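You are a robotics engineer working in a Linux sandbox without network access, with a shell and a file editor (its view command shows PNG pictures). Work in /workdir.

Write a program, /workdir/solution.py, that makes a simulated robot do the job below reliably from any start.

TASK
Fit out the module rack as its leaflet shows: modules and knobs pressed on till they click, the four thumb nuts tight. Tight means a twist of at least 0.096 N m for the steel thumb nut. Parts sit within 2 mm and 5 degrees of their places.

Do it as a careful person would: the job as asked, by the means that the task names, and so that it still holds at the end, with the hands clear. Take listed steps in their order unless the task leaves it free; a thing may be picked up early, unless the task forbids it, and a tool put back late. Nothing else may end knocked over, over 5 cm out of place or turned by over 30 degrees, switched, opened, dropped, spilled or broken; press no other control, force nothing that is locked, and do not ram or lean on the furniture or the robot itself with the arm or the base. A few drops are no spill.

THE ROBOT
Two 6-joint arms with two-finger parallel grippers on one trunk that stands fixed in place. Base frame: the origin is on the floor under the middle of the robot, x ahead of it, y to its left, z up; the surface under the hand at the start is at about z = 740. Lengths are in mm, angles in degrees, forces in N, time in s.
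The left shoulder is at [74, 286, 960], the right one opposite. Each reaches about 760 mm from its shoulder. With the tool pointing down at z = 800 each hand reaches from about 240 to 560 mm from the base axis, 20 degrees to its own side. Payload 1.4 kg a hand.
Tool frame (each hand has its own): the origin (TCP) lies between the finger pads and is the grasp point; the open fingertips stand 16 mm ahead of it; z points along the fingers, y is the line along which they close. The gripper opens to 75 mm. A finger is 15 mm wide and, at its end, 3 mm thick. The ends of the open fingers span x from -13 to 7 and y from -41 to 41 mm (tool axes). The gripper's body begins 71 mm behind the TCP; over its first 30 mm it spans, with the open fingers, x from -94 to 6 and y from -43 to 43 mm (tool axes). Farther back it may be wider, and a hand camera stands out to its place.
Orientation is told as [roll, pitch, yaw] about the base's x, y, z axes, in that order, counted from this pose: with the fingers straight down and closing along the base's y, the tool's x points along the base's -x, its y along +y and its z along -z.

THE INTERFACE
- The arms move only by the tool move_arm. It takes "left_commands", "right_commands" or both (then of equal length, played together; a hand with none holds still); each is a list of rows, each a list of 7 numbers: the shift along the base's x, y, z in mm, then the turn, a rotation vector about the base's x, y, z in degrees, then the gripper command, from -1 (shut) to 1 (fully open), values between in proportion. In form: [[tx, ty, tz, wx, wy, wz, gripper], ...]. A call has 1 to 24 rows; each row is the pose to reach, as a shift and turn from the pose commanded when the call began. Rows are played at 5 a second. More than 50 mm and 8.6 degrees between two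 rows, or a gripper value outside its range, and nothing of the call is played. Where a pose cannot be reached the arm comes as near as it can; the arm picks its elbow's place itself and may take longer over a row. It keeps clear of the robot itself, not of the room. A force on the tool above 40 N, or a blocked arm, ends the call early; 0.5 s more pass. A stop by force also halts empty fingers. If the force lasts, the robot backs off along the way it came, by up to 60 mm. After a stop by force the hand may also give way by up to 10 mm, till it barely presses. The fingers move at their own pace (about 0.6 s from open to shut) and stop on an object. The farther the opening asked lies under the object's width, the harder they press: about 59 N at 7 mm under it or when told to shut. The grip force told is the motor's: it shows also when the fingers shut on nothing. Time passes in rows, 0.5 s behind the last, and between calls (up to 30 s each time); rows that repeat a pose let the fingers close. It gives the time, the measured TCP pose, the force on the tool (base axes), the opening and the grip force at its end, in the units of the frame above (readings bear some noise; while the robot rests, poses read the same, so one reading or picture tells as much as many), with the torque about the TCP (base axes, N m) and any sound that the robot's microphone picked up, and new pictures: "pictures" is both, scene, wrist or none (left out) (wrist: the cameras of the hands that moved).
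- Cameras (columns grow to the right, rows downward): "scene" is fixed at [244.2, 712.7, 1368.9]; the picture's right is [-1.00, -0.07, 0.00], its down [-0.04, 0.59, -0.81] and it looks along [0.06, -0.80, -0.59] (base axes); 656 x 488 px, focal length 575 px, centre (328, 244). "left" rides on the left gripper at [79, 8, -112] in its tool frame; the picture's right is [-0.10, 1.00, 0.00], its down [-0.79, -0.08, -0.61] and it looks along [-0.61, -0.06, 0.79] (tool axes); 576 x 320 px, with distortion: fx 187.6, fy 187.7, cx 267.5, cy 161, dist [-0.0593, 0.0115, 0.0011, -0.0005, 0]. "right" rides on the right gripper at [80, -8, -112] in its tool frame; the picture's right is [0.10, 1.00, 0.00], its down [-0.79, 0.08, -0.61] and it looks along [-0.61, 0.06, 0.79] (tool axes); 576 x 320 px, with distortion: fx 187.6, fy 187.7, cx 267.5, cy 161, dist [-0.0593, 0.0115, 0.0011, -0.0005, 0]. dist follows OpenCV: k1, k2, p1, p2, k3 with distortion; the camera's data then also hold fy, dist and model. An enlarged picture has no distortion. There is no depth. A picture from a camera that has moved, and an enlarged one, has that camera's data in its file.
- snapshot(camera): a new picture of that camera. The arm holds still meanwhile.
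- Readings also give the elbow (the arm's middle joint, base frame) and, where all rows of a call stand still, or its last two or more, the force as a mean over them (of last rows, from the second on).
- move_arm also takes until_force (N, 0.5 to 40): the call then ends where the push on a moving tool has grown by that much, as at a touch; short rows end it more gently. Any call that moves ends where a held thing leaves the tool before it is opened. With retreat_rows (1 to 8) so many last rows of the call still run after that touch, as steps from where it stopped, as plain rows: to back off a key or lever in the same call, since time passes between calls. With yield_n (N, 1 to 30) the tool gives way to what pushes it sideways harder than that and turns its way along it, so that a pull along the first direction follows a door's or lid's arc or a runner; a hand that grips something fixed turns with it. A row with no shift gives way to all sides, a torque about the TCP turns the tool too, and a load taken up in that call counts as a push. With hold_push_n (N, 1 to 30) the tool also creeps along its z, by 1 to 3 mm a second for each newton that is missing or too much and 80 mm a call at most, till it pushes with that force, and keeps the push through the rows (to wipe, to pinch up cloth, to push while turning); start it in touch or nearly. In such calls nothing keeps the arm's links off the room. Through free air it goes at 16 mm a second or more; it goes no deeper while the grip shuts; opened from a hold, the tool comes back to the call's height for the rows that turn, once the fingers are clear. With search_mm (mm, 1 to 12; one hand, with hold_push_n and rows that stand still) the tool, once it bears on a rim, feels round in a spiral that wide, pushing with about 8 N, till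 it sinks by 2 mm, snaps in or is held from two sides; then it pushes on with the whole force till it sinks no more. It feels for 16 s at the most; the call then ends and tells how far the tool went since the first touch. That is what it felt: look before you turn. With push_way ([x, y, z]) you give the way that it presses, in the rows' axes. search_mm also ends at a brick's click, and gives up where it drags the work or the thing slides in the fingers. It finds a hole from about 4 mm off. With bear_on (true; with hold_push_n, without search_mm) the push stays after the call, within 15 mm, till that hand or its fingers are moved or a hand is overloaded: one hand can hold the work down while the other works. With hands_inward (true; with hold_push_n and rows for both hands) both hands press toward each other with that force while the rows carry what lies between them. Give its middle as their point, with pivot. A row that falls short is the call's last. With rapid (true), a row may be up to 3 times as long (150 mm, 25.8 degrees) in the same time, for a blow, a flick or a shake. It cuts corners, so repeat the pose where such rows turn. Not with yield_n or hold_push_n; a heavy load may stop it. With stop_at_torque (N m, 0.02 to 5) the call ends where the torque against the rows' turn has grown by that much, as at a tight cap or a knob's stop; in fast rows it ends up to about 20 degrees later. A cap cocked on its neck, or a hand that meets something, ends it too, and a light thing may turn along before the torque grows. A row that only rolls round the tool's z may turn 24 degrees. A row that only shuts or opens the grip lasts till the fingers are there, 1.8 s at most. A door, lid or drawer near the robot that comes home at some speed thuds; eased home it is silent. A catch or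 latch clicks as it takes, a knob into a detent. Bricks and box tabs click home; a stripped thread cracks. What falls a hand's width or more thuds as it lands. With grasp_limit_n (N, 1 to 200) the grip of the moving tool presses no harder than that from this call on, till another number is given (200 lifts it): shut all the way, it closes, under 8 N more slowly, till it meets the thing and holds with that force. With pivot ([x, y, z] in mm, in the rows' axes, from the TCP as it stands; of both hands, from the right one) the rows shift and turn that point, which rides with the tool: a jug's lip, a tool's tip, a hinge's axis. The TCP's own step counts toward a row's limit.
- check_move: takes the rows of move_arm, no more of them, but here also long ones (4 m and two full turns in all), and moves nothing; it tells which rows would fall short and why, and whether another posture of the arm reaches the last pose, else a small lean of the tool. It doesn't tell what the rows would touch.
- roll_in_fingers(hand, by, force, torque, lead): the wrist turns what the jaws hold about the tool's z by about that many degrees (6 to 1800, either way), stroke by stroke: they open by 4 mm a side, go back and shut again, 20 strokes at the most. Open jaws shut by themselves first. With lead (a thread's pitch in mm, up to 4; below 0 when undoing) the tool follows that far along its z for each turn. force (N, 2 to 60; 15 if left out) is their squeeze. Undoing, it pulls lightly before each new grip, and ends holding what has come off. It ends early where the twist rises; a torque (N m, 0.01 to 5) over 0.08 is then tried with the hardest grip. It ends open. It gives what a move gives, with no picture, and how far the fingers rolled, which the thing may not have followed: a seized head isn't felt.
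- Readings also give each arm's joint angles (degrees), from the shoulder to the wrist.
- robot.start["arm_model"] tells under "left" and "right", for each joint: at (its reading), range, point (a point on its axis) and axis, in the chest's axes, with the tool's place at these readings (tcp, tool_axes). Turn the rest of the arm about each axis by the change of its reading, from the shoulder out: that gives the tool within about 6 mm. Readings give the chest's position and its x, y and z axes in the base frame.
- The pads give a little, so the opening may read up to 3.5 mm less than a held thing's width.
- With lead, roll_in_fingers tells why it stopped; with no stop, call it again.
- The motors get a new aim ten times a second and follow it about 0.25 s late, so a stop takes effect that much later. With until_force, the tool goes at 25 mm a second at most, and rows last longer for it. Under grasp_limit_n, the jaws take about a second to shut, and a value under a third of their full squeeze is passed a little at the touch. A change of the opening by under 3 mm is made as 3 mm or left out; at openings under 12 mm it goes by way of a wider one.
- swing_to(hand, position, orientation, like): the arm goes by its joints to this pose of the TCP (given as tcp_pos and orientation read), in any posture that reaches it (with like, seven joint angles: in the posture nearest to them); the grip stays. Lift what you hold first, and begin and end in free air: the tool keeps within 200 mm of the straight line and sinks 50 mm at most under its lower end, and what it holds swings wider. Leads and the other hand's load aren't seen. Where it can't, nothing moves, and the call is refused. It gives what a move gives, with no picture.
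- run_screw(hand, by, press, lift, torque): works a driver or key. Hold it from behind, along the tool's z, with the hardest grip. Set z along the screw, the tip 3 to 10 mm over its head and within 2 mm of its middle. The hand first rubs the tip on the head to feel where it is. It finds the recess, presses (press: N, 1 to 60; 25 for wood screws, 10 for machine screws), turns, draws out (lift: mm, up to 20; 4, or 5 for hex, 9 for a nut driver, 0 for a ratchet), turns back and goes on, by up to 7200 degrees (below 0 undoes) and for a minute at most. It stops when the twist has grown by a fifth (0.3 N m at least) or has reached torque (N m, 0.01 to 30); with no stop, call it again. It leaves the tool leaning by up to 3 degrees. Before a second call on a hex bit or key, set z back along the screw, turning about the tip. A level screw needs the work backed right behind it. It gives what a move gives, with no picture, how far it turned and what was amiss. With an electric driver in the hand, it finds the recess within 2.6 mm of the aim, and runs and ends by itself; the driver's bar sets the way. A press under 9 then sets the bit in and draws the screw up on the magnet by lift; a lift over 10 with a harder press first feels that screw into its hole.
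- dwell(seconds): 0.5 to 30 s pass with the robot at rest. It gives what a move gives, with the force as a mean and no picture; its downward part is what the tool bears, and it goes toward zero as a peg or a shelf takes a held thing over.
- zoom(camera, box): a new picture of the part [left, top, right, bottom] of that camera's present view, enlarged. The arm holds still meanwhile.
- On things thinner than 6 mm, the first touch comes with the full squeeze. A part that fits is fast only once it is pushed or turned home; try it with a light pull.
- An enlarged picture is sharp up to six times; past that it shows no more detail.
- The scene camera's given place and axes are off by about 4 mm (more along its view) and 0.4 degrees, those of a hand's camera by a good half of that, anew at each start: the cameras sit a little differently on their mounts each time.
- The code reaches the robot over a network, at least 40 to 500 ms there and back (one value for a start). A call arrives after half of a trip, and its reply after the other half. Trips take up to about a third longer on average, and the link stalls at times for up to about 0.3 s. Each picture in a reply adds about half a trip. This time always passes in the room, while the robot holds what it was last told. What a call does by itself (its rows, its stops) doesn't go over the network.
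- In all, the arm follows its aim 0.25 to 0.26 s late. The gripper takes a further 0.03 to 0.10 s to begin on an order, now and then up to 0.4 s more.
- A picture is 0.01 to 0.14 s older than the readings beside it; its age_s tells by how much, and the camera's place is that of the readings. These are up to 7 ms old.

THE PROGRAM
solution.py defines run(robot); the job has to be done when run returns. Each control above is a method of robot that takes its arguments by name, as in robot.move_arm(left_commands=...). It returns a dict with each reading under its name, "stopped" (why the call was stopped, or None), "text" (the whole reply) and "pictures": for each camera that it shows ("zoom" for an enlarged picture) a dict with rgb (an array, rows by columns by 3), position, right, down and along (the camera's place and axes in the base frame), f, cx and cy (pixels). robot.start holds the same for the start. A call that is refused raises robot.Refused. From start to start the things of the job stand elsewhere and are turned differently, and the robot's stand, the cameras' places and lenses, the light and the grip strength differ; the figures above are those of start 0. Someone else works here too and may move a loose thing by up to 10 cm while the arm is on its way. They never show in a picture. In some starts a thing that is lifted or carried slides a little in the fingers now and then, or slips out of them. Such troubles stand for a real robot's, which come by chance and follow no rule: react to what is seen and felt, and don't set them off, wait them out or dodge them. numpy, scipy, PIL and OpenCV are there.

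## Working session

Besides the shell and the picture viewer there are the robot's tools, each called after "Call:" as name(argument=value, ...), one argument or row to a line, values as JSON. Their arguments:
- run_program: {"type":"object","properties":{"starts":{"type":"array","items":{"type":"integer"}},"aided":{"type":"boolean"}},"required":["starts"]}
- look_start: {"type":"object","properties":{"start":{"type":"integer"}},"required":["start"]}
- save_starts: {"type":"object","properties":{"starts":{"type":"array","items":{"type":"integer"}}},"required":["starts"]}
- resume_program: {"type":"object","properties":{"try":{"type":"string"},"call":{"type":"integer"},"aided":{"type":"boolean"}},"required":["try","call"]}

Start 0 reads:
clock: 0.0
left_tcp_pos: [270.6, 40.1, 991.7]
left_orientation: [-0.1, -0.5, -0.3]
left_contact_force: [0.2, 0.6, -0.2]
left_moment: [-0.01, 0.01, 0.04]
left_opening: 75.0
left_grip_force: 0.1
left_joint angles: [45.7, 20.3, 0.0, 77.9, 81.4, 90.3, 45.4]
left_elbow: [138.0, 220.1, 1208.0]
right_tcp_pos: [327.9, -219.0, 991.0]
right_orientation: [0.5, -0.2, 0.1]
right_contact_force: [0.3, 0.2, 0.7]
right_moment: [0.03, -0.03, 0.01]
right_opening: 75.0
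right_grip_force: 0.0
right_joint angles: [14.4, 10.6, 0.0, 90.4, 78.6, 89.6, 14.3]
right_elbow: [127.3, -282.9, 1219.0]
chest position: [-0.0, -0.1, 959.9]
chest axes: [[1.0, 0.0, 0.0], [0.0, 1.0, 0.0], [0.0, 0.0, 1.0]]
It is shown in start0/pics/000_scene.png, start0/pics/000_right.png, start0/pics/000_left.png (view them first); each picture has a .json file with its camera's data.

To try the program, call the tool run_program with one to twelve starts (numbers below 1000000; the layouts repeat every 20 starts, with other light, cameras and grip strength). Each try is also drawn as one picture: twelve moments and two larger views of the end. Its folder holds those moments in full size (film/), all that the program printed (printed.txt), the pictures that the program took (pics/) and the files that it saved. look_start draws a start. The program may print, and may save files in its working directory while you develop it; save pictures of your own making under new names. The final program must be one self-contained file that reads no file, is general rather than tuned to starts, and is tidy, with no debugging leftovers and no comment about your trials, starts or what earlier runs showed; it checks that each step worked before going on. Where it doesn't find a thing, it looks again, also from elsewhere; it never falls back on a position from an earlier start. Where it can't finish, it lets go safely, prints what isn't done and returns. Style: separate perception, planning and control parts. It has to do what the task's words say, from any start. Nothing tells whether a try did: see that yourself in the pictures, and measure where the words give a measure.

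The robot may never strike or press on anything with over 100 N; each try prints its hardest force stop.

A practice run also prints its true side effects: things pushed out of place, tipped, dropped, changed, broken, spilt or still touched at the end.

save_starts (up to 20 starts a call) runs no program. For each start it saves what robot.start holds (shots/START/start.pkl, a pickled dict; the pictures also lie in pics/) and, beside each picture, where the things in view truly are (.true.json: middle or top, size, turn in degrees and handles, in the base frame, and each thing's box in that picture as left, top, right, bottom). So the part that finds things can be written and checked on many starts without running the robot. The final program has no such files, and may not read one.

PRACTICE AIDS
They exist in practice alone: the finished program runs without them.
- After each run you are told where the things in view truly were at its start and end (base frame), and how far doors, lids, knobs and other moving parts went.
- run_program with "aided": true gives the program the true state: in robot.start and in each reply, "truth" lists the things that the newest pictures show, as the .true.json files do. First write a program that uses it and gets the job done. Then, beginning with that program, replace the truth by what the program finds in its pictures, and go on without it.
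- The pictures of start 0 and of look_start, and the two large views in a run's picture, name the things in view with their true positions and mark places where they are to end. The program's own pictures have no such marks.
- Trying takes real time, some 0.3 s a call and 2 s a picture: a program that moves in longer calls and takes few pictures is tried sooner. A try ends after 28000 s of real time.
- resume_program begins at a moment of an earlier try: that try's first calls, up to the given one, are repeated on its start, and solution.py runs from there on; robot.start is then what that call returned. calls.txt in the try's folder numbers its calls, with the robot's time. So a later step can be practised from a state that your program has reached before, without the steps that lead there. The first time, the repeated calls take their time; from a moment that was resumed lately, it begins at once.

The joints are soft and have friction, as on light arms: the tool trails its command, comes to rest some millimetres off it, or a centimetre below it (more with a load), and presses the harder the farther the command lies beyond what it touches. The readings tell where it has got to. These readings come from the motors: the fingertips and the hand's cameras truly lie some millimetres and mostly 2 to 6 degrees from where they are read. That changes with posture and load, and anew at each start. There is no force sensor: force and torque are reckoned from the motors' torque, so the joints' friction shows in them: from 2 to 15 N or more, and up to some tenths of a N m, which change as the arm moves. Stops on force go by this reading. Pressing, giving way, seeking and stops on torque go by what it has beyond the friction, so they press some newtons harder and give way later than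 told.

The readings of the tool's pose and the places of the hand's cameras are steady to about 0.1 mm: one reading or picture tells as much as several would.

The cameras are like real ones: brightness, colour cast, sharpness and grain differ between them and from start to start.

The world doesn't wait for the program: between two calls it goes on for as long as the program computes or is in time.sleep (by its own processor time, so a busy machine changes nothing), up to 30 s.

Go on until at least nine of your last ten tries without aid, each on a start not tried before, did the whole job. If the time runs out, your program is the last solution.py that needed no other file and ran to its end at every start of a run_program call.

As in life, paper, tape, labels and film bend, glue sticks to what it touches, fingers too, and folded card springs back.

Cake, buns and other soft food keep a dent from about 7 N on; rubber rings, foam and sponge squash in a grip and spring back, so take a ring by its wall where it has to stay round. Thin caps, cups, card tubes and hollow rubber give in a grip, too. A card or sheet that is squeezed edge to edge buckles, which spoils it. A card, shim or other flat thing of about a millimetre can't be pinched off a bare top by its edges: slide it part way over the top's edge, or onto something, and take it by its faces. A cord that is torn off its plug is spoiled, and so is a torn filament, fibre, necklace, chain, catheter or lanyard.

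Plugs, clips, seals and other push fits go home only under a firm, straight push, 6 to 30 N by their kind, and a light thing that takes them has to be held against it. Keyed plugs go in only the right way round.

```bash
cd /workdir; ls -laR . | head -50; cat start0/pics/*.json; nproc; free -g; python3 -c "import cv2, numpy, scipy; print(cv2.__version__, numpy.__version__, scipy.__version__)"
```

```text
.:
total 16
drwxr-xr-x  4 agent agent 4096 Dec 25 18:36 .
drwxr-xr-x 22 root  root  4096 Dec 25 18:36 ..
drwxr-xr-x  2 agent agent 4096 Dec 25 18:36 pics
drwxr-xr-x  3 agent agent 4096 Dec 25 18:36 start0

./pics:
total 8
drwxr-xr-x 2 agent agent 4096 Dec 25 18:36 .
drwxr-xr-x 4 agent agent 4096 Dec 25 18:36 ..

./start0:
total 12
drwxr-xr-x 3 agent agent 4096 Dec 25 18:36 .
drwxr-xr-x 4 agent agent 4096 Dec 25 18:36 ..
drwxr-xr-x 2 agent agent 4096 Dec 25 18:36 pics

./start0/pics:
total 1052
drwxr-xr-x 2 agent agent   4096 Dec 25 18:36 .
drwxr-xr-x 3 agent agent   4096 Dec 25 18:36 ..
-rw-r--r-- 1 agent agent    273 Jan  1  1970 000_left.json
-rw-r--r-- 1 agent agent 263055 Jan  1  1970 000_left.png
-rw-r--r-- 1 agent agent    275 Jan  1  1970 000_right.json
-rw-r--r-- 1 agent agent 256812 Jan  1  1970 000_right.png
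-rw-r--r-- 1 agent agent    197 Jan  1  1970 000_scene.json
-rw-r--r-- 1 agent agent 530040 Jan  1  1970 000_scene.png
{"position": [191.1, 48.0, 1102.8], "right": [0.1028, 0.9947, -0.0003], "down": [0.782, -0.0806, 0.618], "along": [0.6147, -0.0638, -0.7862], "f": 187.6, "cx": 267.5, "cy": 161.0, "fy": 187.7, "dist": [-0.0593, 0.0115, 0.0011, -0.0005, 0], "model": "radial", "age_s": 0.05}{"position": [248.2, -229.0, 1102.4], "right": [-0.0986, 0.9951, 0.0082], "down": [0.7852, 0.0728, 0.6149], "along": [0.6113, 0.067, -0.7885], "f": 187.6, "cx": 267.5, "cy": 161.0, "fy": 187.7, "dist": [-0.0593, 0.0115, 0.0011, -0.0005, 0], "model": "radial", "age_s": 0.032}{"position": [244.2, 712.7, 1368.9], "right": [-0.9975, -0.0713, 0.0], "down": [-0.0422, 0.5909, -0.8056], "along": [0.0574, -0.8036, -0.5924], "f": 575.3, "cx": 328.0, "cy": 244.0, "age_s": 0.019}2
               total        used        free      shared  buff/cache   available
Mem:               3           0           3           0           0           3
Swap:              0           0           0
4.12.0 2.3.5 1.16.1
```

View /workdir/start0/pics/000_scene.png

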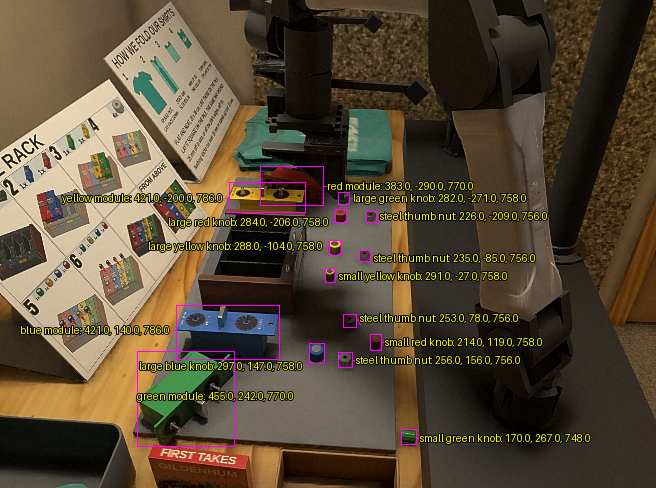

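View /workdir/start0/pics/000_right.png

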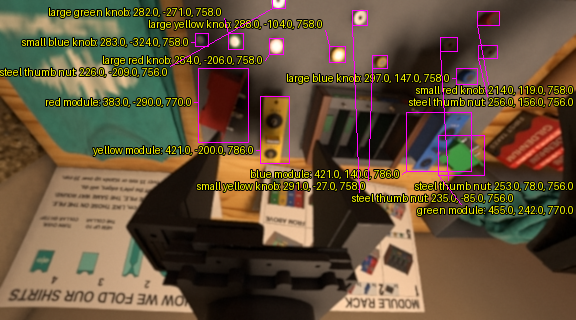

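View /workdir/start0/pics/000_left.png

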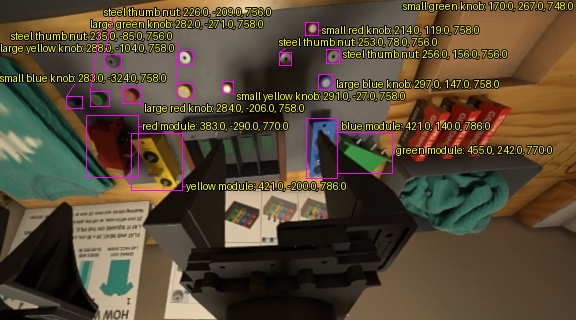

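Call:
save_starts(
  starts=[0,1,2,3,4,5,6,7,8,9,10,11,12,13,14,15,16,17,18,19],
)

```text
shots/0: start.pkl, pics/000_scene.true.json, pics/000_right.true.json, pics/000_left.true.json
shots/1: start.pkl, pics/000_scene.true.json, pics/000_right.true.json, pics/000_left.true.json
shots/2: start.pkl, pics/000_scene.true.json, pics/000_right.true.json, pics/000_left.true.json
shots/3: start.pkl, pics/000_scene.true.json, pics/000_right.true.json, pics/000_left.true.json
shots/4: start.pkl, pics/000_scene.true.json, pics/000_right.true.json, pics/000_left.true.json
shots/5: start.pkl, pics/000_scene.true.json, pics/000_right.true.json, pics/000_left.true.json
shots/6: start.pkl, pics/000_scene.true.json, pics/000_right.true.json, pics/000_left.true.json
shots/7: start.pkl, pics/000_scene.true.json, pics/000_right.true.json, pics/000_left.true.json
shots/8: start.pkl, pics/000_scene.true.json, pics/000_right.true.json, pics/000_left.true.json
shots/9: start.pkl, pics/000_scene.true.json, pics/000_right.true.json, pics/000_left.true.json
shots/10: start.pkl, pics/000_scene.true.json, pics/000_right.true.json, pics/000_left.true.json
shots/11: start.pkl, pics/000_scene.true.json, pics/000_right.true.json, pics/000_left.true.json
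shots/12: start.pkl, pics/000_scene.true.json, pics/000_right.true.json, pics/000_left.true.json
shots/13: start.pkl, pics/000_scene.true.json, pics/000_right.true.json, pics/000_left.true.json
shots/14: start.pkl, pics/000_scene.true.json, pics/000_right.true.json, pics/000_left.true.json
shots/15: start.pkl, pics/000_scene.true.json, pics/000_right.true.json, pics/000_left.true.json
shots/16: start.pkl, pics/000_scene.true.json, pics/000_right.true.json, pics/000_left.true.json
shots/17: start.pkl, pics/000_scene.true.json, pics/000_right.true.json, pics/000_left.true.json
shots/18: start.pkl, pics/000_scene.true.json, pics/000_right.true.json, pics/000_left.true.json
shots/19: start.pkl, pics/000_scene.true.json, pics/000_right.true.json, pics/000_left.true.json
```

Call:
look_start(
  start=1,
)

```text
clock: 0.0
left_tcp_pos: [259.0, 85.2, 1021.9]
left_orientation: [-0.5, -0.1, -0.1]
left_contact_force: [-0.1, 0.6, -0.6]
left_moment: [-0.01, 0.01, 0.0]
left_opening: 75.1
left_grip_force: 0.1
left_joint angles: [41.4, 11.9, 0.0, 81.8, 85.9, 89.7, 41.2]
left_elbow: [115.9, 251.2, 1218.0]
right_tcp_pos: [301.0, -143.4, 991.3]
right_orientation: [0.6, -0.3, 0.3]
right_contact_force: [0.0, -0.1, 0.2]
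right_moment: [0.01, -0.02, 0.04]
right_opening: 75.1
right_grip_force: 0.0
right_joint angles: [28.6, 11.1, 0.0, 89.7, 78.6, 89.6, 28.3]
right_elbow: [122.0, -266.1, 1219.0]
chest position: [-0.0, -0.0, 960.1]
chest axes: [[1.0, 0.0004, 0.0], [-0.0004, 1.0, 0.0], [0.0, 0.0, 1.0]]
pictures: runs/002_start1/pics/000_scene.png, runs/002_start1/pics/000_right.png, runs/002_start1/pics/000_left.png
```

```bash
cd /workdir; ls -R shots/0 runs; cat shots/0/pics/000_scene.true.json; echo; python3 -c "
import pickle
s=pickle.load(open('shots/0/start.pkl','rb'))
for k,v in s.items():
    if k=='pictures':
        for c,p in v.items(): print(c,{kk:(vv if kk!='rgb' else vv.shape) for kk,vv in p.items()})
    else: print(k,repr(v))
"
```

```text
runs:
002_start1

runs/002_start1:
pics

runs/002_start1/pics:
000_left.json
000_left.png
000_right.json
000_right.png
000_scene.json
000_scene.png

shots/0:
pics
start.pkl

shots/0/pics:
000_left.json
000_left.png
000_left.true.json
000_right.json
000_right.png
000_right.true.json
000_scene.json
000_scene.png
000_scene.true.json
{"time_s": 0.0, "things": [{"name": "red module", "centre": [383.0, -290.0, 770.0], "size": [41.0, 136.0, 73.0], "yaw": -109.0, "tilt": 88, "foot_top_z": [748.0, 791.0], "box": [260, 166, 323, 205]}, {"name": "large red knob", "centre": [284.0, -206.0, 758.0], "size": [22.0, 22.0, 17.0], "yaw": -75.0, "tilt": 0, "foot_top_z": [750.0, 767.0], "box": [335, 209, 346, 222]}, {"name": "small red knob", "centre": [214.0, 119.0, 758.0], "size": [16.0, 16.0, 17.0], "yaw": 132.0, "tilt": 0, "foot_top_z": [750.0, 767.0], "box": [370, 334, 381, 350]}, {"name": "steel thumb nut", "centre": [256.0, 156.0, 756.0], "size": [19.0, 19.0, 13.0], "yaw": -63.0, "tilt": 0, "foot_top_z": [750.0, 763.0], "box": [338, 352, 352, 367]}, {"name":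 "blue module", "centre": [421.0, 140.0, 786.0], "size": [41.0, 136.0, 73.0], "yaw": -90.0, "tilt": 0, "foot_top_z": [750.0, 823.0], "box": [176, 305, 279, 359]}, {"name": "large blue knob", "centre": [297.0, 147.0, 758.0], "size": [22.0, 22.0, 17.0], "yaw": 65.0, "tilt": 0, "foot_top_z": [750.0, 767.0], "box": [309, 343, 324, 363]}, {"name": "small blue knob", "centre": [283.0, -324.0, 758.0], "size": [16.0, 16.0, 17.0], "yaw": 140.0, "tilt": 0, "foot_top_z": [750.0, 767.0]}, {"name": "steel thumb nut", "centre": [253.0, 78.0, 756.0], "size": [19.0, 19.0, 13.0], "yaw": -112.0, "tilt": 0, "foot_top_z": [750.0, 763.0], "box": [343, 314, 356, 327]}, {"name": "yellow module", "centre": [421.0, -200.0, 786.0], "size": [41.0, 136.0, 73.0], "yaw": -90.0, "tilt": 0, "foot_top_z": [750.0, 823.0], "box": [229, 182, 305, 212]}, {"name": "large yellow knob", "centre": [288.0, -104.0, 758.0], "size": [22.0, 22.0, 17.0], "yaw": 164.0, "tilt": 0, "foot_top_z": [750.0, 767.0], "box": [329, 240, 341, 255]}, {"name": "small yellow knob", "centre": [291.0, -27.0, 758.0], "size": [16.0, 16.0, 17.0], "yaw": -56.0, "tilt": 0, "foot_top_z": [750.0, 767.0], "box": [325, 268, 335, 282]}, {"name": "steel thumb nut", "centre": [235.0, -85.0, 756.0], "size": [19.0, 19.0, 13.0], "yaw": -152.0, "tilt": 0, "foot_top_z": [750.0, 763.0], "box": [359, 250, 370, 261]}, {"name": "green module", "centre": [455.0, 242.0, 770.0], "size": [41.0, 136.0, 73.0], "yaw": -28.0, "tilt": 88, "foot_top_z": [748.0, 791.0], "box": [137, 351, 234, 446]}, {"name": "large green knob", "centre": [282.0, -271.0, 758.0], "size": [22.0, 22.0, 17.0], "yaw": 132.0, "tilt": 0, "foot_top_z": [750.0, 767.0], "box": [338, 192, 349, 204]}, {"name": "small green knob", "centre": [170.0, 267.0, 748.0], "size": [16.0, 16.0, 17.0], "yaw":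 85.0, "tilt": 90, "foot_top_z": [738.0, 758.0], "box": [401, 429, 416, 444]}, {"name": "steel thumb nut", "centre": [226.0, -209.0, 756.0], "size": [19.0, 19.0, 13.0], "yaw": 110.0, "tilt": 0, "foot_top_z": [750.0, 763.0], "box": [366, 211, 376, 222]}]}
stopped None
text 'clock: 0.0\nleft_tcp_pos: [270.6, 40.1, 991.7]\nleft_orientation: [-0.1, -0.5, -0.3]\nleft_contact_force: [0.2, 0.6, -0.2]\nleft_moment: [-0.01, 0.01, 0.04]\nleft_opening: 75.0\nleft_grip_force: 0.1\nleft_joint angles: [45.7, 20.3, 0.0, 77.9, 81.4, 90.3, 45.4]\nleft_elbow: [138.0, 220.1, 1208.0]\nright_tcp_pos: [327.9, -219.0, 991.0]\nright_orientation: [0.5, -0.2, 0.1]\nright_contact_force: [0.3, 0.2, 0.7]\nright_moment: [0.03, -0.03, 0.01]\nright_opening: 75.0\nright_grip_force: 0.0\nright_joint angles: [14.4, 10.6, 0.0, 90.4, 78.6, 89.6, 14.3]\nright_elbow: [127.3, -282.9, 1219.0]\nchest position: [-0.0, -0.1, 959.9]\nchest axes: [[1.0, 0.0, 0.0], [0.0, 1.0, 0.0], [0.0, 0.0, 1.0]]'
clock 0.0
left_tcp_pos [270.6, 40.1, 991.7]
left_orientation [-0.1, -0.5, -0.3]
left_contact_force [0.2, 0.6, -0.2]
left_moment [-0.01, 0.01, 0.04]
left_opening 75.0
left_grip_force 0.1
left_joint angles [45.7, 20.3, 0.0, 77.9, 81.4, 90.3, 45.4]
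left_elbow [138.0, 220.1, 1208.0]
right_tcp_pos [327.9, -219.0, 991.0]
right_orientation [0.5, -0.2, 0.1]
right_contact_force [0.3, 0.2, 0.7]
right_moment [0.03, -0.03, 0.01]
right_opening 75.0
right_grip_force 0.0
right_joint angles [14.4, 10.6, 0.0, 90.4, 78.6, 89.6, 14.3]
right_elbow [127.3, -282.9, 1219.0]
chest position [-0.0, -0.1, 959.9]
chest axes [[1.0, 0.0, 0.0], [0.0, 1.0, 0.0], [0.0, 0.0, 1.0]]
scene {'position': array([ 244.2,  712.7, 1368.9]), 'right': array([-0.9975, -0.0713,  0.    ]), 'down': array([-0.0422,  0.5909, -0.8056]), 'along': array([ 0.0574, -0.8036, -0.5924]), 'f': 575.3, 'cx': 328.0, 'cy': 244.0, 'age_s': 0.019, 'rgb': (488, 656, 3)}
right {'position': array([ 248.2, -229. , 1102.4]), 'right': array([-0.0986,  0.9951,  0.0082]), 'down': array([0.7852, 0.0728, 0.6149]), 'along': array([ 0.6113,  0.067 , -0.7885]), 'f': 187.6, 'cx': 267.5, 'cy': 161.0, 'fy': 187.7, 'dist': array([-0.0593,  0.0115,  0.0011, -0.0005,  0.    ]), 'model': 'radial', 'age_s': 0.032, 'rgb': (320, 576, 3)}
left {'position': array([ 191.1,   48. , 1102.8]), 'right': array([ 1.028e-01,  9.947e-01, -3.000e-04]), 'down': array([ 0.782 , -0.0806,  0.618 ]), 'along': array([ 0.6147, -0.0638, -0.7862]), 'f': 187.6, 'cx': 267.5, 'cy': 161.0, 'fy': 187.7, 'dist': array([-0.0593,  0.0115,  0.0011, -0.0005,  0.    ]), 'model': 'radial', 'age_s': 0.05, 'rgb': (320, 576, 3)}
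arm_model {'left': {'at': [45.75, 20.26, 0.0, 77.91, 81.44, 90.31, 45.43], 'range': [[-148.0, 173.0], [-88.0, 118.0], [0.0, 0.0], [2.0, 175.0], [-88.0, 88.0], [2.0, 178.0], [-118.0, 118.0]], 'point': [[60.0, 300.0, -40.9], [73.9, 285.7, 0.0], [73.9, 285.7, 0.0], [137.7, 220.2, 247.7], [312.9, 40.4, 272.3], [340.8, 11.7, 198.5], [313.6, 40.0, 163.0]], 'axis': [[0.0, 0.0, -1.0], [0.7163, 0.6978, 0.0], [0.0, 0.0, 0.0], [0.7163, 0.6978, 0.0], [0.7163, 0.6978, 0.0], [0.6978, -0.7163, 0.0069], [-0.0087, 0.0011, 1.0]], 'slides': [False, False, False, False, False, False, False], 'tcp': [270.7, 40.1, 31.6], 'tool_axes': [[-0.9999, 0.0054, -0.0087], [0.0055, 1.0, -0.0011], [0.0087, -0.0011, -1.0]]}, 'right': {'at': [14.36, 10.64, 0.0, 90.41, 78.59, 89.6, 14.3], 'range': [[-148.0, 173.0], [-88.0, 118.0], [0.0, 0.0], [2.0, 175.0], [-88.0, 88.0], [2.0, 178.0], [-118.0, 118.0]], 'point': [[60.0, -300.0, -40.9], [79.4, -295.0, 0.0], [79.4, -295.0, 0.0], [126.6, -282.9, 259.5], [370.7, -220.4, 271.4], [409.4, -210.5, 197.6], [371.3, -220.0, 162.1]], 'axis': [[0.0, 0.0, 1.0], [-0.2481, 0.9687, 0.0], [0.0, 0.0, 0.0], [-0.2481, 0.9687, 0.0], [-0.2481, 0.9687, 0.0], [-0.9687, -0.2481, -0.0062], [0.0043, 0.0083, -1.0]], 'slides': [False, False, False, False, False, False, False], 'tcp': [327.8, -219.0, 30.9], 'tool_axes': [[-1.0, -0.0011, -0.0043], [-0.0011, 1.0, 0.0083], [0.0043, 0.0083, -1.0]]}}
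```

View /workdir/runs/002_start1/pics/000_scene.png

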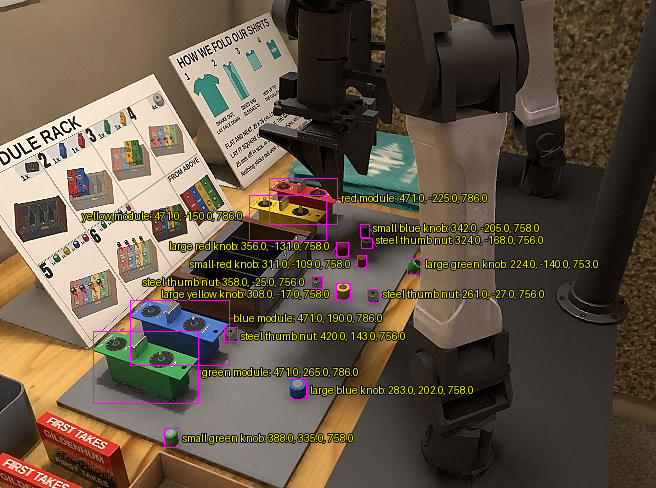

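```bash
cd /workdir; mkdir -p tmp; cat > tmp/mont.py <<'E'
import pickle, numpy as np, cv2, json
for g in range(5):
    ims=[]
    for s in range(g*4,g*4+4):
        st=pickle.load(open(f'shots/{s}/start.pkl','rb'))
        im=st['pictures']['scene']['rgb'][:,:,::-1].copy()
        cv2.putText(im,str(s),(5,25),0,1,(0,255,255),2)
        ims.append(im)
    cv2.imwrite(f'tmp/m{g}.png',np.vstack([np.hstack(ims[:2]),np.hstack(ims[2:])]))
for s in range(20):
    st=pickle.load(open(f'shots/{s}/start.pkl','rb'))
    p=st['pictures']['scene']
    print('==',s,p['position'],p['along'],p['f'],st['left_tcp_pos'],st['right_tcp_pos'],st['chest position'])
    seen={}
    for c in ['scene','left','right']:
        for t in json.load(open(f'shots/{s}/pics/000_{c}.true.json'))['things']:
            seen[(t['name'],tuple(t['centre']))]=t
    for k in sorted(seen):
        t=seen[k]
        if 'module' in t['name'] or t['tilt']>3 or t['foot_top_z'][0]<749 or not any(w in t['name'] for w in ['knob','nut']): print('   ',t['name'],t['centre'],t['size'],t['yaw'],t['tilt'],t['foot_top_z'])
    print('    n=',len(seen))
E
python3 tmp/mont.py
```

```text
== 0 [ 244.2  712.7 1368.9] [ 0.0574 -0.8036 -0.5924] 575.3 [270.6, 40.1, 991.7] [327.9, -219.0, 991.0] [-0.0, -0.1, 959.9]
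    blue module [421.0, 140.0, 786.0] [41.0, 136.0, 73.0] -90.0 0 [750.0, 823.0]
    green module [455.0, 242.0, 770.0] [41.0, 136.0, 73.0] -28.0 88 [748.0, 791.0]
    red module [383.0, -290.0, 770.0] [41.0, 136.0, 73.0] -109.0 88 [748.0, 791.0]
    small green knob [170.0, 267.0, 748.0] [16.0, 16.0, 17.0] 85.0 90 [738.0, 758.0]
    yellow module [421.0, -200.0, 786.0] [41.0, 136.0, 73.0] -90.0 0 [750.0, 823.0]
    n= 16
== 1 [  16.3  724.8 1358.4] [ 0.3289 -0.7728 -0.5428] 623.9 [259.0, 85.2, 1021.9] [301.0, -143.4, 991.3] [-0.0, -0.0, 960.1]
    blue module [471.0, 190.0, 786.0] [41.0, 136.0, 73.0] -90.0 0 [750.0, 823.0]
    green module [471.0, 265.0, 786.0] [41.0, 136.0, 73.0] -90.0 0 [750.0, 823.0]
    large green knob [224.0, -140.0, 753.0] [22.0, 22.0, 17.0] -50.0 32 [737.0, 768.0]
    red module [471.0, -225.0, 786.0] [41.0, 136.0, 73.0] -90.0 0 [750.0, 823.0]
    yellow module [471.0, -150.0, 786.0] [41.0, 136.0, 73.0] -90.0 0 [750.0, 823.0]
    n= 16
== 2 [  55.3  822.1 1421.7] [ 0.317  -0.7273 -0.6087] 615.1 [280.9, 182.8, 1026.1] [267.2, -58.9, 990.9] [0.1, 0.1, 959.9]
    blue module [471.0, 290.0, 786.0] [41.0, 136.0, 73.0] -90.0 0 [750.0, 823.0]
    green module [432.0, 410.0, 770.0] [41.0, 136.0, 73.0] -64.0 88 [748.0, 791.0]
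    grey project board [401.0, 120.0, 745.0] [640.0, 330.0, 10.0] -90.0 0 [740.0, 750.0]
    module rack [461.0, 120.0, 787.0] [196.0, 142.0, 74.0] -90.0 0 [750.0, 824.0]
    red module [471.0, -125.0, 786.0] [41.0, 136.0, 73.0] -90.0 0 [750.0, 823.0]
    steel thumb nut [577.0, 18.0, 749.0] [19.0, 19.0, 13.0] -90.0 90 [736.0, 763.0]
    yellow module [461.0, -35.0, 770.0] [41.0, 136.0, 73.0] 87.0 88 [748.0, 791.0]
    n= 16
== 3 [  18.6    5.1 1486. ] [ 0.4664  0.0367 -0.8838] 288.8 [320.1, 223.7, 990.7] [267.6, -34.8, 992.0] [-0.1, -0.0, 960.0]
    blue module [421.0, 240.0, 786.0] [41.0, 136.0, 73.0] -90.0 0 [750.0, 823.0]
    green module [304.0, 323.0, 770.0] [41.0, 136.0, 73.0] 5.0 88 [748.0, 791.0]
    red module [473.0, -200.0, 770.0] [41.0, 136.0, 73.0] -91.0 88 [748.0, 791.0]
    yellow module [421.0, -100.0, 786.0] [41.0, 136.0, 73.0] -90.0 0 [750.0, 823.0]
    n= 16
== 4 [ 157.2  631.  1430.5] [ 0.344  -0.6943 -0.6322] 604.1 [257.6, 86.6, 1023.8] [298.5, -146.9, 991.0] [0.1, -0.1, 960.0]
    blue module [571.0, 190.0, 786.0] [41.0, 136.0, 73.0] -90.0 0 [750.0, 823.0]
    green module [518.0, 259.0, 770.0] [41.0, 136.0, 73.0] 104.0 88 [748.0, 791.0]
    large green knob [326.0, -129.0, 753.0] [22.0, 22.0, 17.0] 72.0 35 [738.0, 768.0]
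    red module [571.0, -225.0, 786.0] [41.0, 136.0, 73.0] -90.0 0 [750.0, 823.0]
    small blue knob [320.0, -240.0, 748.0] [16.0, 16.0, 17.0] 91.0 90 [738.0, 759.0]
    yellow module [571.0, -150.0, 786.0] [41.0, 136.0, 73.0] -90.0 0 [750.0, 823.0]
    n= 16
== 5 [  80.8  704.8 1339.5] [ 0.3362 -0.7399 -0.5827] 626.6 [310.2, 122.8, 991.3] [304.2, -132.4, 990.9] [0.1, -0.1, 959.8]
    blue module [521.0, 190.0, 786.0] [41.0, 136.0, 73.0] -90.0 0 [750.0, 823.0]
    green module [419.0, 276.0, 770.0] [41.0, 136.0, 73.0] 98.0 88 [748.0, 791.0]
    red module [521.0, -225.0, 786.0] [41.0, 136.0, 73.0] -90.0 0 [750.0, 823.0]
    yellow module [521.0, -150.0, 786.0] [41.0, 136.0, 73.0] -90.0 0 [750.0, 823.0]
    n= 16
== 6 [ 215.3   87.2 1798.5] [ 0.1017 -0.0712 -0.9923] 539.5 [307.0, 129.3, 991.2] [296.0, -152.3, 1016.2] [-0.0, -0.1, 959.9]
    blue module [469.0, 216.0, 770.0] [41.0, 136.0, 73.0] 22.0 88 [748.0, 791.0]
    green module [357.0, 290.0, 770.0] [41.0, 136.0, 73.0] -174.0 88 [748.0, 791.0]
    red module [399.0, -254.0, 770.0] [41.0, 136.0, 73.0] -96.0 88 [748.0, 791.0]
    yellow module [471.0, -150.0, 786.0] [41.0, 136.0, 73.0] -90.0 0 [750.0, 823.0]
    n= 16
== 7 [ 194.4 -553.7 1503.1] [ 0.3264  0.619  -0.7144] 670.4 [305.5, 134.3, 991.1] [249.2, -114.1, 1028.5] [0.1, 0.0, 959.8]
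    blue module [554.0, 176.0, 770.0] [41.0, 136.0, 73.0] -106.0 88 [748.0, 791.0]
    green module [438.0, 280.0, 770.0] [41.0, 136.0, 73.0] -91.0 88 [748.0, 791.0]
    large blue knob [638.0, 50.0, 751.0] [22.0, 22.0, 17.0] 95.0 90 [737.0, 764.0]
    large green knob [275.0, -46.0, 753.0] [22.0, 22.0, 17.0] -93.0 38 [739.0, 768.0]
    red module [492.0, -220.0, 770.0] [41.0, 136.0, 73.0] 90.0 88 [748.0, 791.0]
    small blue knob [276.0, -84.0, 748.0] [16.0, 16.0, 17.0] -156.0 0 [740.0, 757.0]
    yellow module [521.0, -150.0, 786.0] [41.0, 136.0, 73.0] -90.0 0 [750.0, 823.0]
    n= 16
== 8 [ 143.1 -101.7 1713.8] [ 0.2546  0.264  -0.9303] 622.1 [338.3, 296.6, 990.7] [270.7, -29.1, 992.2] [0.1, -0.1, 960.0]
    blue module [471.0, 290.0, 786.0] [41.0, 136.0, 73.0] -90.0 0 [750.0, 823.0]
    green module [400.0, 373.0, 770.0] [41.0, 136.0, 73.0] -83.0 88 [748.0, 791.0]
    red module [471.0, -125.0, 786.0] [41.0, 136.0, 73.0] -90.0 0 [750.0, 823.0]
    small green knob [429.0, 448.0, 748.0] [16.0, 16.0, 17.0] -167.0 0 [740.0, 757.0]
    yellow module [390.0, -53.0, 770.0] [41.0, 136.0, 73.0] -92.0 88 [748.0, 791.0]
    n= 16
== 9 [ -72.5  717.7 1130.6] [ 0.5136 -0.7954 -0.3217] 575.0 [261.0, 78.5, 991.6] [294.0, -157.8, 990.4] [-0.1, -0.1, 959.8]
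    blue module [521.0, 190.0, 786.0] [41.0, 136.0, 73.0] -90.0 0 [750.0, 823.0]
    green module [545.0, 291.0, 770.0] [41.0, 136.0, 73.0] -178.0 88 [748.0, 791.0]
    red module [521.0, -225.0, 786.0] [41.0, 136.0, 73.0] -90.0 0 [750.0, 823.0]
    small green knob [284.0, 349.0, 748.0] [16.0, 16.0, 17.0] -93.0 0 [740.0, 757.0]
    yellow module [521.0, -150.0, 786.0] [41.0, 136.0, 73.0] -90.0 0 [750.0, 823.0]
    n= 16
== 10 [ 232.6  300.8 1790.2] [ 0.225  -0.3181 -0.921 ] 554.1 [272.6, 447.7, 1012.8] [248.0, -116.4, 1027.7] [-0.1, -0.1, 959.9]
    blue module [571.0, 140.0, 786.0] [41.0, 136.0, 73.0] -90.0 0 [750.0, 823.0]
    green module [502.0, 236.0, 770.0] [41.0, 136.0, 73.0] 92.0 88 [748.0, 791.0]
    large green knob [311.0, -279.0, 751.0] [22.0, 22.0, 17.0] -85.0 90 [737.0, 764.0]
    red module [571.0, -275.0, 786.0] [41.0, 136.0, 73.0] -90.0 0 [750.0, 823.0]
    small blue knob [310.0, -63.0, 748.0] [16.0, 16.0, 17.0] 90.0 90 [738.0, 758.0]
    yellow module [571.0, -200.0, 786.0] [41.0, 136.0, 73.0] -90.0 0 [750.0, 823.0]
    n= 16
== 11 [ 127.6  547.1 1417.5] [ 0.4269 -0.6497 -0.629 ] 613.5 [271.2, 38.7, 1017.0] [316.4, -234.4, 1014.1] [0.2, -0.1, 959.9]
    blue module [521.0, 90.0, 786.0] [41.0, 136.0, 73.0] -90.0 0 [750.0, 823.0]
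    green module [568.0, 178.0, 770.0] [41.0, 136.0, 73.0] 54.0 88 [748.0, 791.0]
    grey project board [451.0, -80.0, 745.0] [640.0, 330.0, 10.0] -90.0 0 [740.0, 750.0]
    red module [521.0, -325.0, 786.0] [41.0, 136.0, 73.0] -90.0 0 [750.0, 823.0]
    small green knob [271.0, 102.0, 748.0] [16.0, 16.0, 17.0] 104.0 90 [736.0, 759.0]
    yellow module [513.0, -223.0, 770.0] [41.0, 136.0, 73.0] 85.0 88 [748.0, 791.0]
    n= 16
== 12 [ 137.9 -213.1 1788.9] [ 0.3078  0.1652 -0.937 ] 632.6 [312.1, 117.2, 991.2] [293.2, -156.9, 990.8] [0.0, 0.0, 960.0]
    blue module [521.0, 140.0, 786.0] [41.0, 136.0, 73.0] -90.0 0 [750.0, 823.0]
    green module [525.0, 250.0, 770.0] [41.0, 136.0, 73.0] 151.0 88 [748.0, 791.0]
    grey project board [451.0, -30.0, 745.0] [640.0, 330.0, 10.0] -90.0 0 [740.0, 750.0]
    red module [601.0, -302.0, 770.0] [41.0, 136.0, 73.0] 74.0 88 [748.0, 791.0]
    yellow module [538.0, -166.0, 770.0] [41.0, 136.0, 73.0] -83.0 88 [748.0, 791.0]
    n= 16
== 13 [ 239.4  760.6 1409.6] [ 0.1933 -0.758  -0.623 ] 568.9 [297.1, 148.4, 990.7] [298.3, -147.1, 990.8] [-0.1, 0.1, 959.9]
    blue module [521.0, 190.0, 786.0] [41.0, 136.0, 73.0] -90.0 0 [750.0, 823.0]
    green module [619.0, 301.0, 770.0] [41.0, 136.0, 73.0] -11.0 85 [736.0, 803.0]
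    red module [521.0, -225.0, 786.0] [41.0, 136.0, 73.0] -90.0 0 [750.0, 823.0]
    small blue knob [265.0, -48.0, 748.0] [16.0, 16.0, 17.0] -95.0 90 [738.0, 758.0]
    small green knob [397.0, 361.0, 748.0] [16.0, 16.0, 17.0] 180.0 90 [738.0, 758.0]
    steel thumb nut [627.0, -15.0, 749.0] [19.0, 19.0, 13.0] 89.0 90 [738.0, 761.0]
    yellow module [543.0, -127.0, 770.0] [41.0, 136.0, 73.0] 92.0 88 [748.0, 791.0]
    n= 16
== 14 [  54.   781.5 1375.9] [ 0.4075 -0.7338 -0.5436] 650.6 [290.1, 166.8, 1015.5] [262.1, -79.1, 991.0] [0.0, 0.0, 960.0]
    blue module [549.0, 234.0, 770.0] [41.0, 136.0, 73.0] 78.0 88 [748.0, 791.0]
    green module [503.0, 364.0, 770.0] [41.0, 136.0, 73.0] -72.0 88 [748.0, 791.0]
    grey project board [451.0, 70.0, 745.0] [640.0, 330.0, 10.0] -90.0 0 [740.0, 750.0]
    red module [521.0, -175.0, 786.0] [41.0, 136.0, 73.0] -90.0 0 [750.0, 823.0]
    steel thumb nut [643.0, -72.0, 746.0] [19.0, 19.0, 13.0] 41.0 180 [740.0, 753.0]
    yellow module [521.0, -100.0, 786.0] [41.0, 136.0, 73.0] -90.0 0 [750.0, 823.0]
    n= 16
== 15 [  95.3  728.8 1414.5] [ 0.3632 -0.6834 -0.6333] 670.4 [307.6, 126.7, 990.7] [248.3, -110.5, 1018.1] [-0.0, 0.1, 959.9]
    blue module [435.0, 164.0, 770.0] [41.0, 136.0, 73.0] -87.0 88 [748.0, 791.0]
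    green module [478.0, 304.0, 770.0] [41.0, 136.0, 73.0] -75.0 88 [748.0, 791.0]
    red module [522.0, -229.0, 770.0] [41.0, 136.0, 73.0] -84.0 88 [748.0, 791.0]
    small green knob [216.0, 199.0, 748.0] [16.0, 16.0, 17.0] -88.0 90 [736.0, 759.0]
    steel thumb nut [592.0, -7.0, 746.0] [19.0, 19.0, 13.0] -136.0 180 [740.0, 753.0]
    yellow module [471.0, -150.0, 786.0] [41.0, 136.0, 73.0] -90.0 0 [750.0, 823.0]
    n= 16
== 16 [ 205.8 -523.5 1628.1] [ 0.2321  0.5031 -0.8325] 527.4 [261.2, 77.1, 1015.9] [300.4, -142.2, 1020.6] [-0.2, -0.1, 959.8]
    blue module [506.0, 141.0, 770.0] [41.0, 136.0, 73.0] -93.0 88 [748.0, 791.0]
    green module [456.0, 219.0, 770.0] [41.0, 136.0, 73.0] 100.0 88 [748.0, 791.0]
    red module [471.0, -317.0, 770.0] [41.0, 136.0, 73.0] -91.0 88 [748.0, 791.0]
    yellow module [471.0, -200.0, 786.0] [41.0, 136.0, 73.0] -90.0 0 [750.0, 823.0]
    n= 16
== 17 [ -25.7  739.1 1073.2] [ 0.4283 -0.8844 -0.1854] 640.9 [263.5, 68.5, 991.3] [293.9, -151.5, 991.3] [0.0, -0.1, 960.1]
    blue module [471.0, 140.0, 786.0] [41.0, 136.0, 73.0] -90.0 0 [750.0, 823.0]
    green module [471.0, 215.0, 786.0] [41.0, 136.0, 73.0] -90.0 0 [750.0, 823.0]
    grey project board [401.0, -30.0, 745.0] [640.0, 330.0, 10.0] -90.0 0 [740.0, 750.0]
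    module rack [461.0, -30.0, 787.0] [196.0, 142.0, 74.0] -90.0 0 [750.0, 824.0]
    red module [361.0, -241.0, 770.0] [41.0, 136.0, 73.0] 169.0 88 [748.0, 791.0]
    yellow module [471.0, -200.0, 786.0] [41.0, 136.0, 73.0] -90.0 0 [750.0, 823.0]
    n= 16
== 18 [  21.9  691.4 1464.1] [ 0.4027 -0.6634 -0.6307] 670.4 [301.7, 140.5, 991.7] [263.5, -76.4, 990.9] [0.0, 0.1, 959.9]
    blue module [498.0, 217.0, 770.0] [41.0, 136.0, 73.0] -91.0 88 [748.0, 791.0]
    green module [537.0, 338.0, 770.0] [41.0, 136.0, 73.0] -81.0 88 [748.0, 791.0]
    red module [613.0, -158.0, 769.0] [41.0, 136.0, 73.0] 3.0 90 [748.0, 789.0]
    yellow module [503.0, -91.0, 770.0] [41.0, 136.0, 73.0] -68.0 88 [748.0, 791.0]
    n= 16
== 19 [ 147.9  691.1 1275.1] [ 0.359  -0.8262 -0.4343] 670.4 [265.0, 70.8, 991.0] [289.7, -164.4, 990.8] [-0.1, -0.1, 960.1]
    blue module [471.0, 90.0, 786.0] [41.0, 136.0, 73.0] -90.0 0 [750.0, 823.0]
    green module [471.0, 165.0, 786.0] [41.0, 136.0, 73.0] -90.0 0 [750.0, 823.0]
    red module [535.0, -364.0, 770.0] [41.0, 136.0, 73.0] -87.0 88 [748.0, 791.0]
    yellow module [471.0, -250.0, 786.0] [41.0, 136.0, 73.0] -90.0 0 [750.0, 823.0]
    n= 16
```

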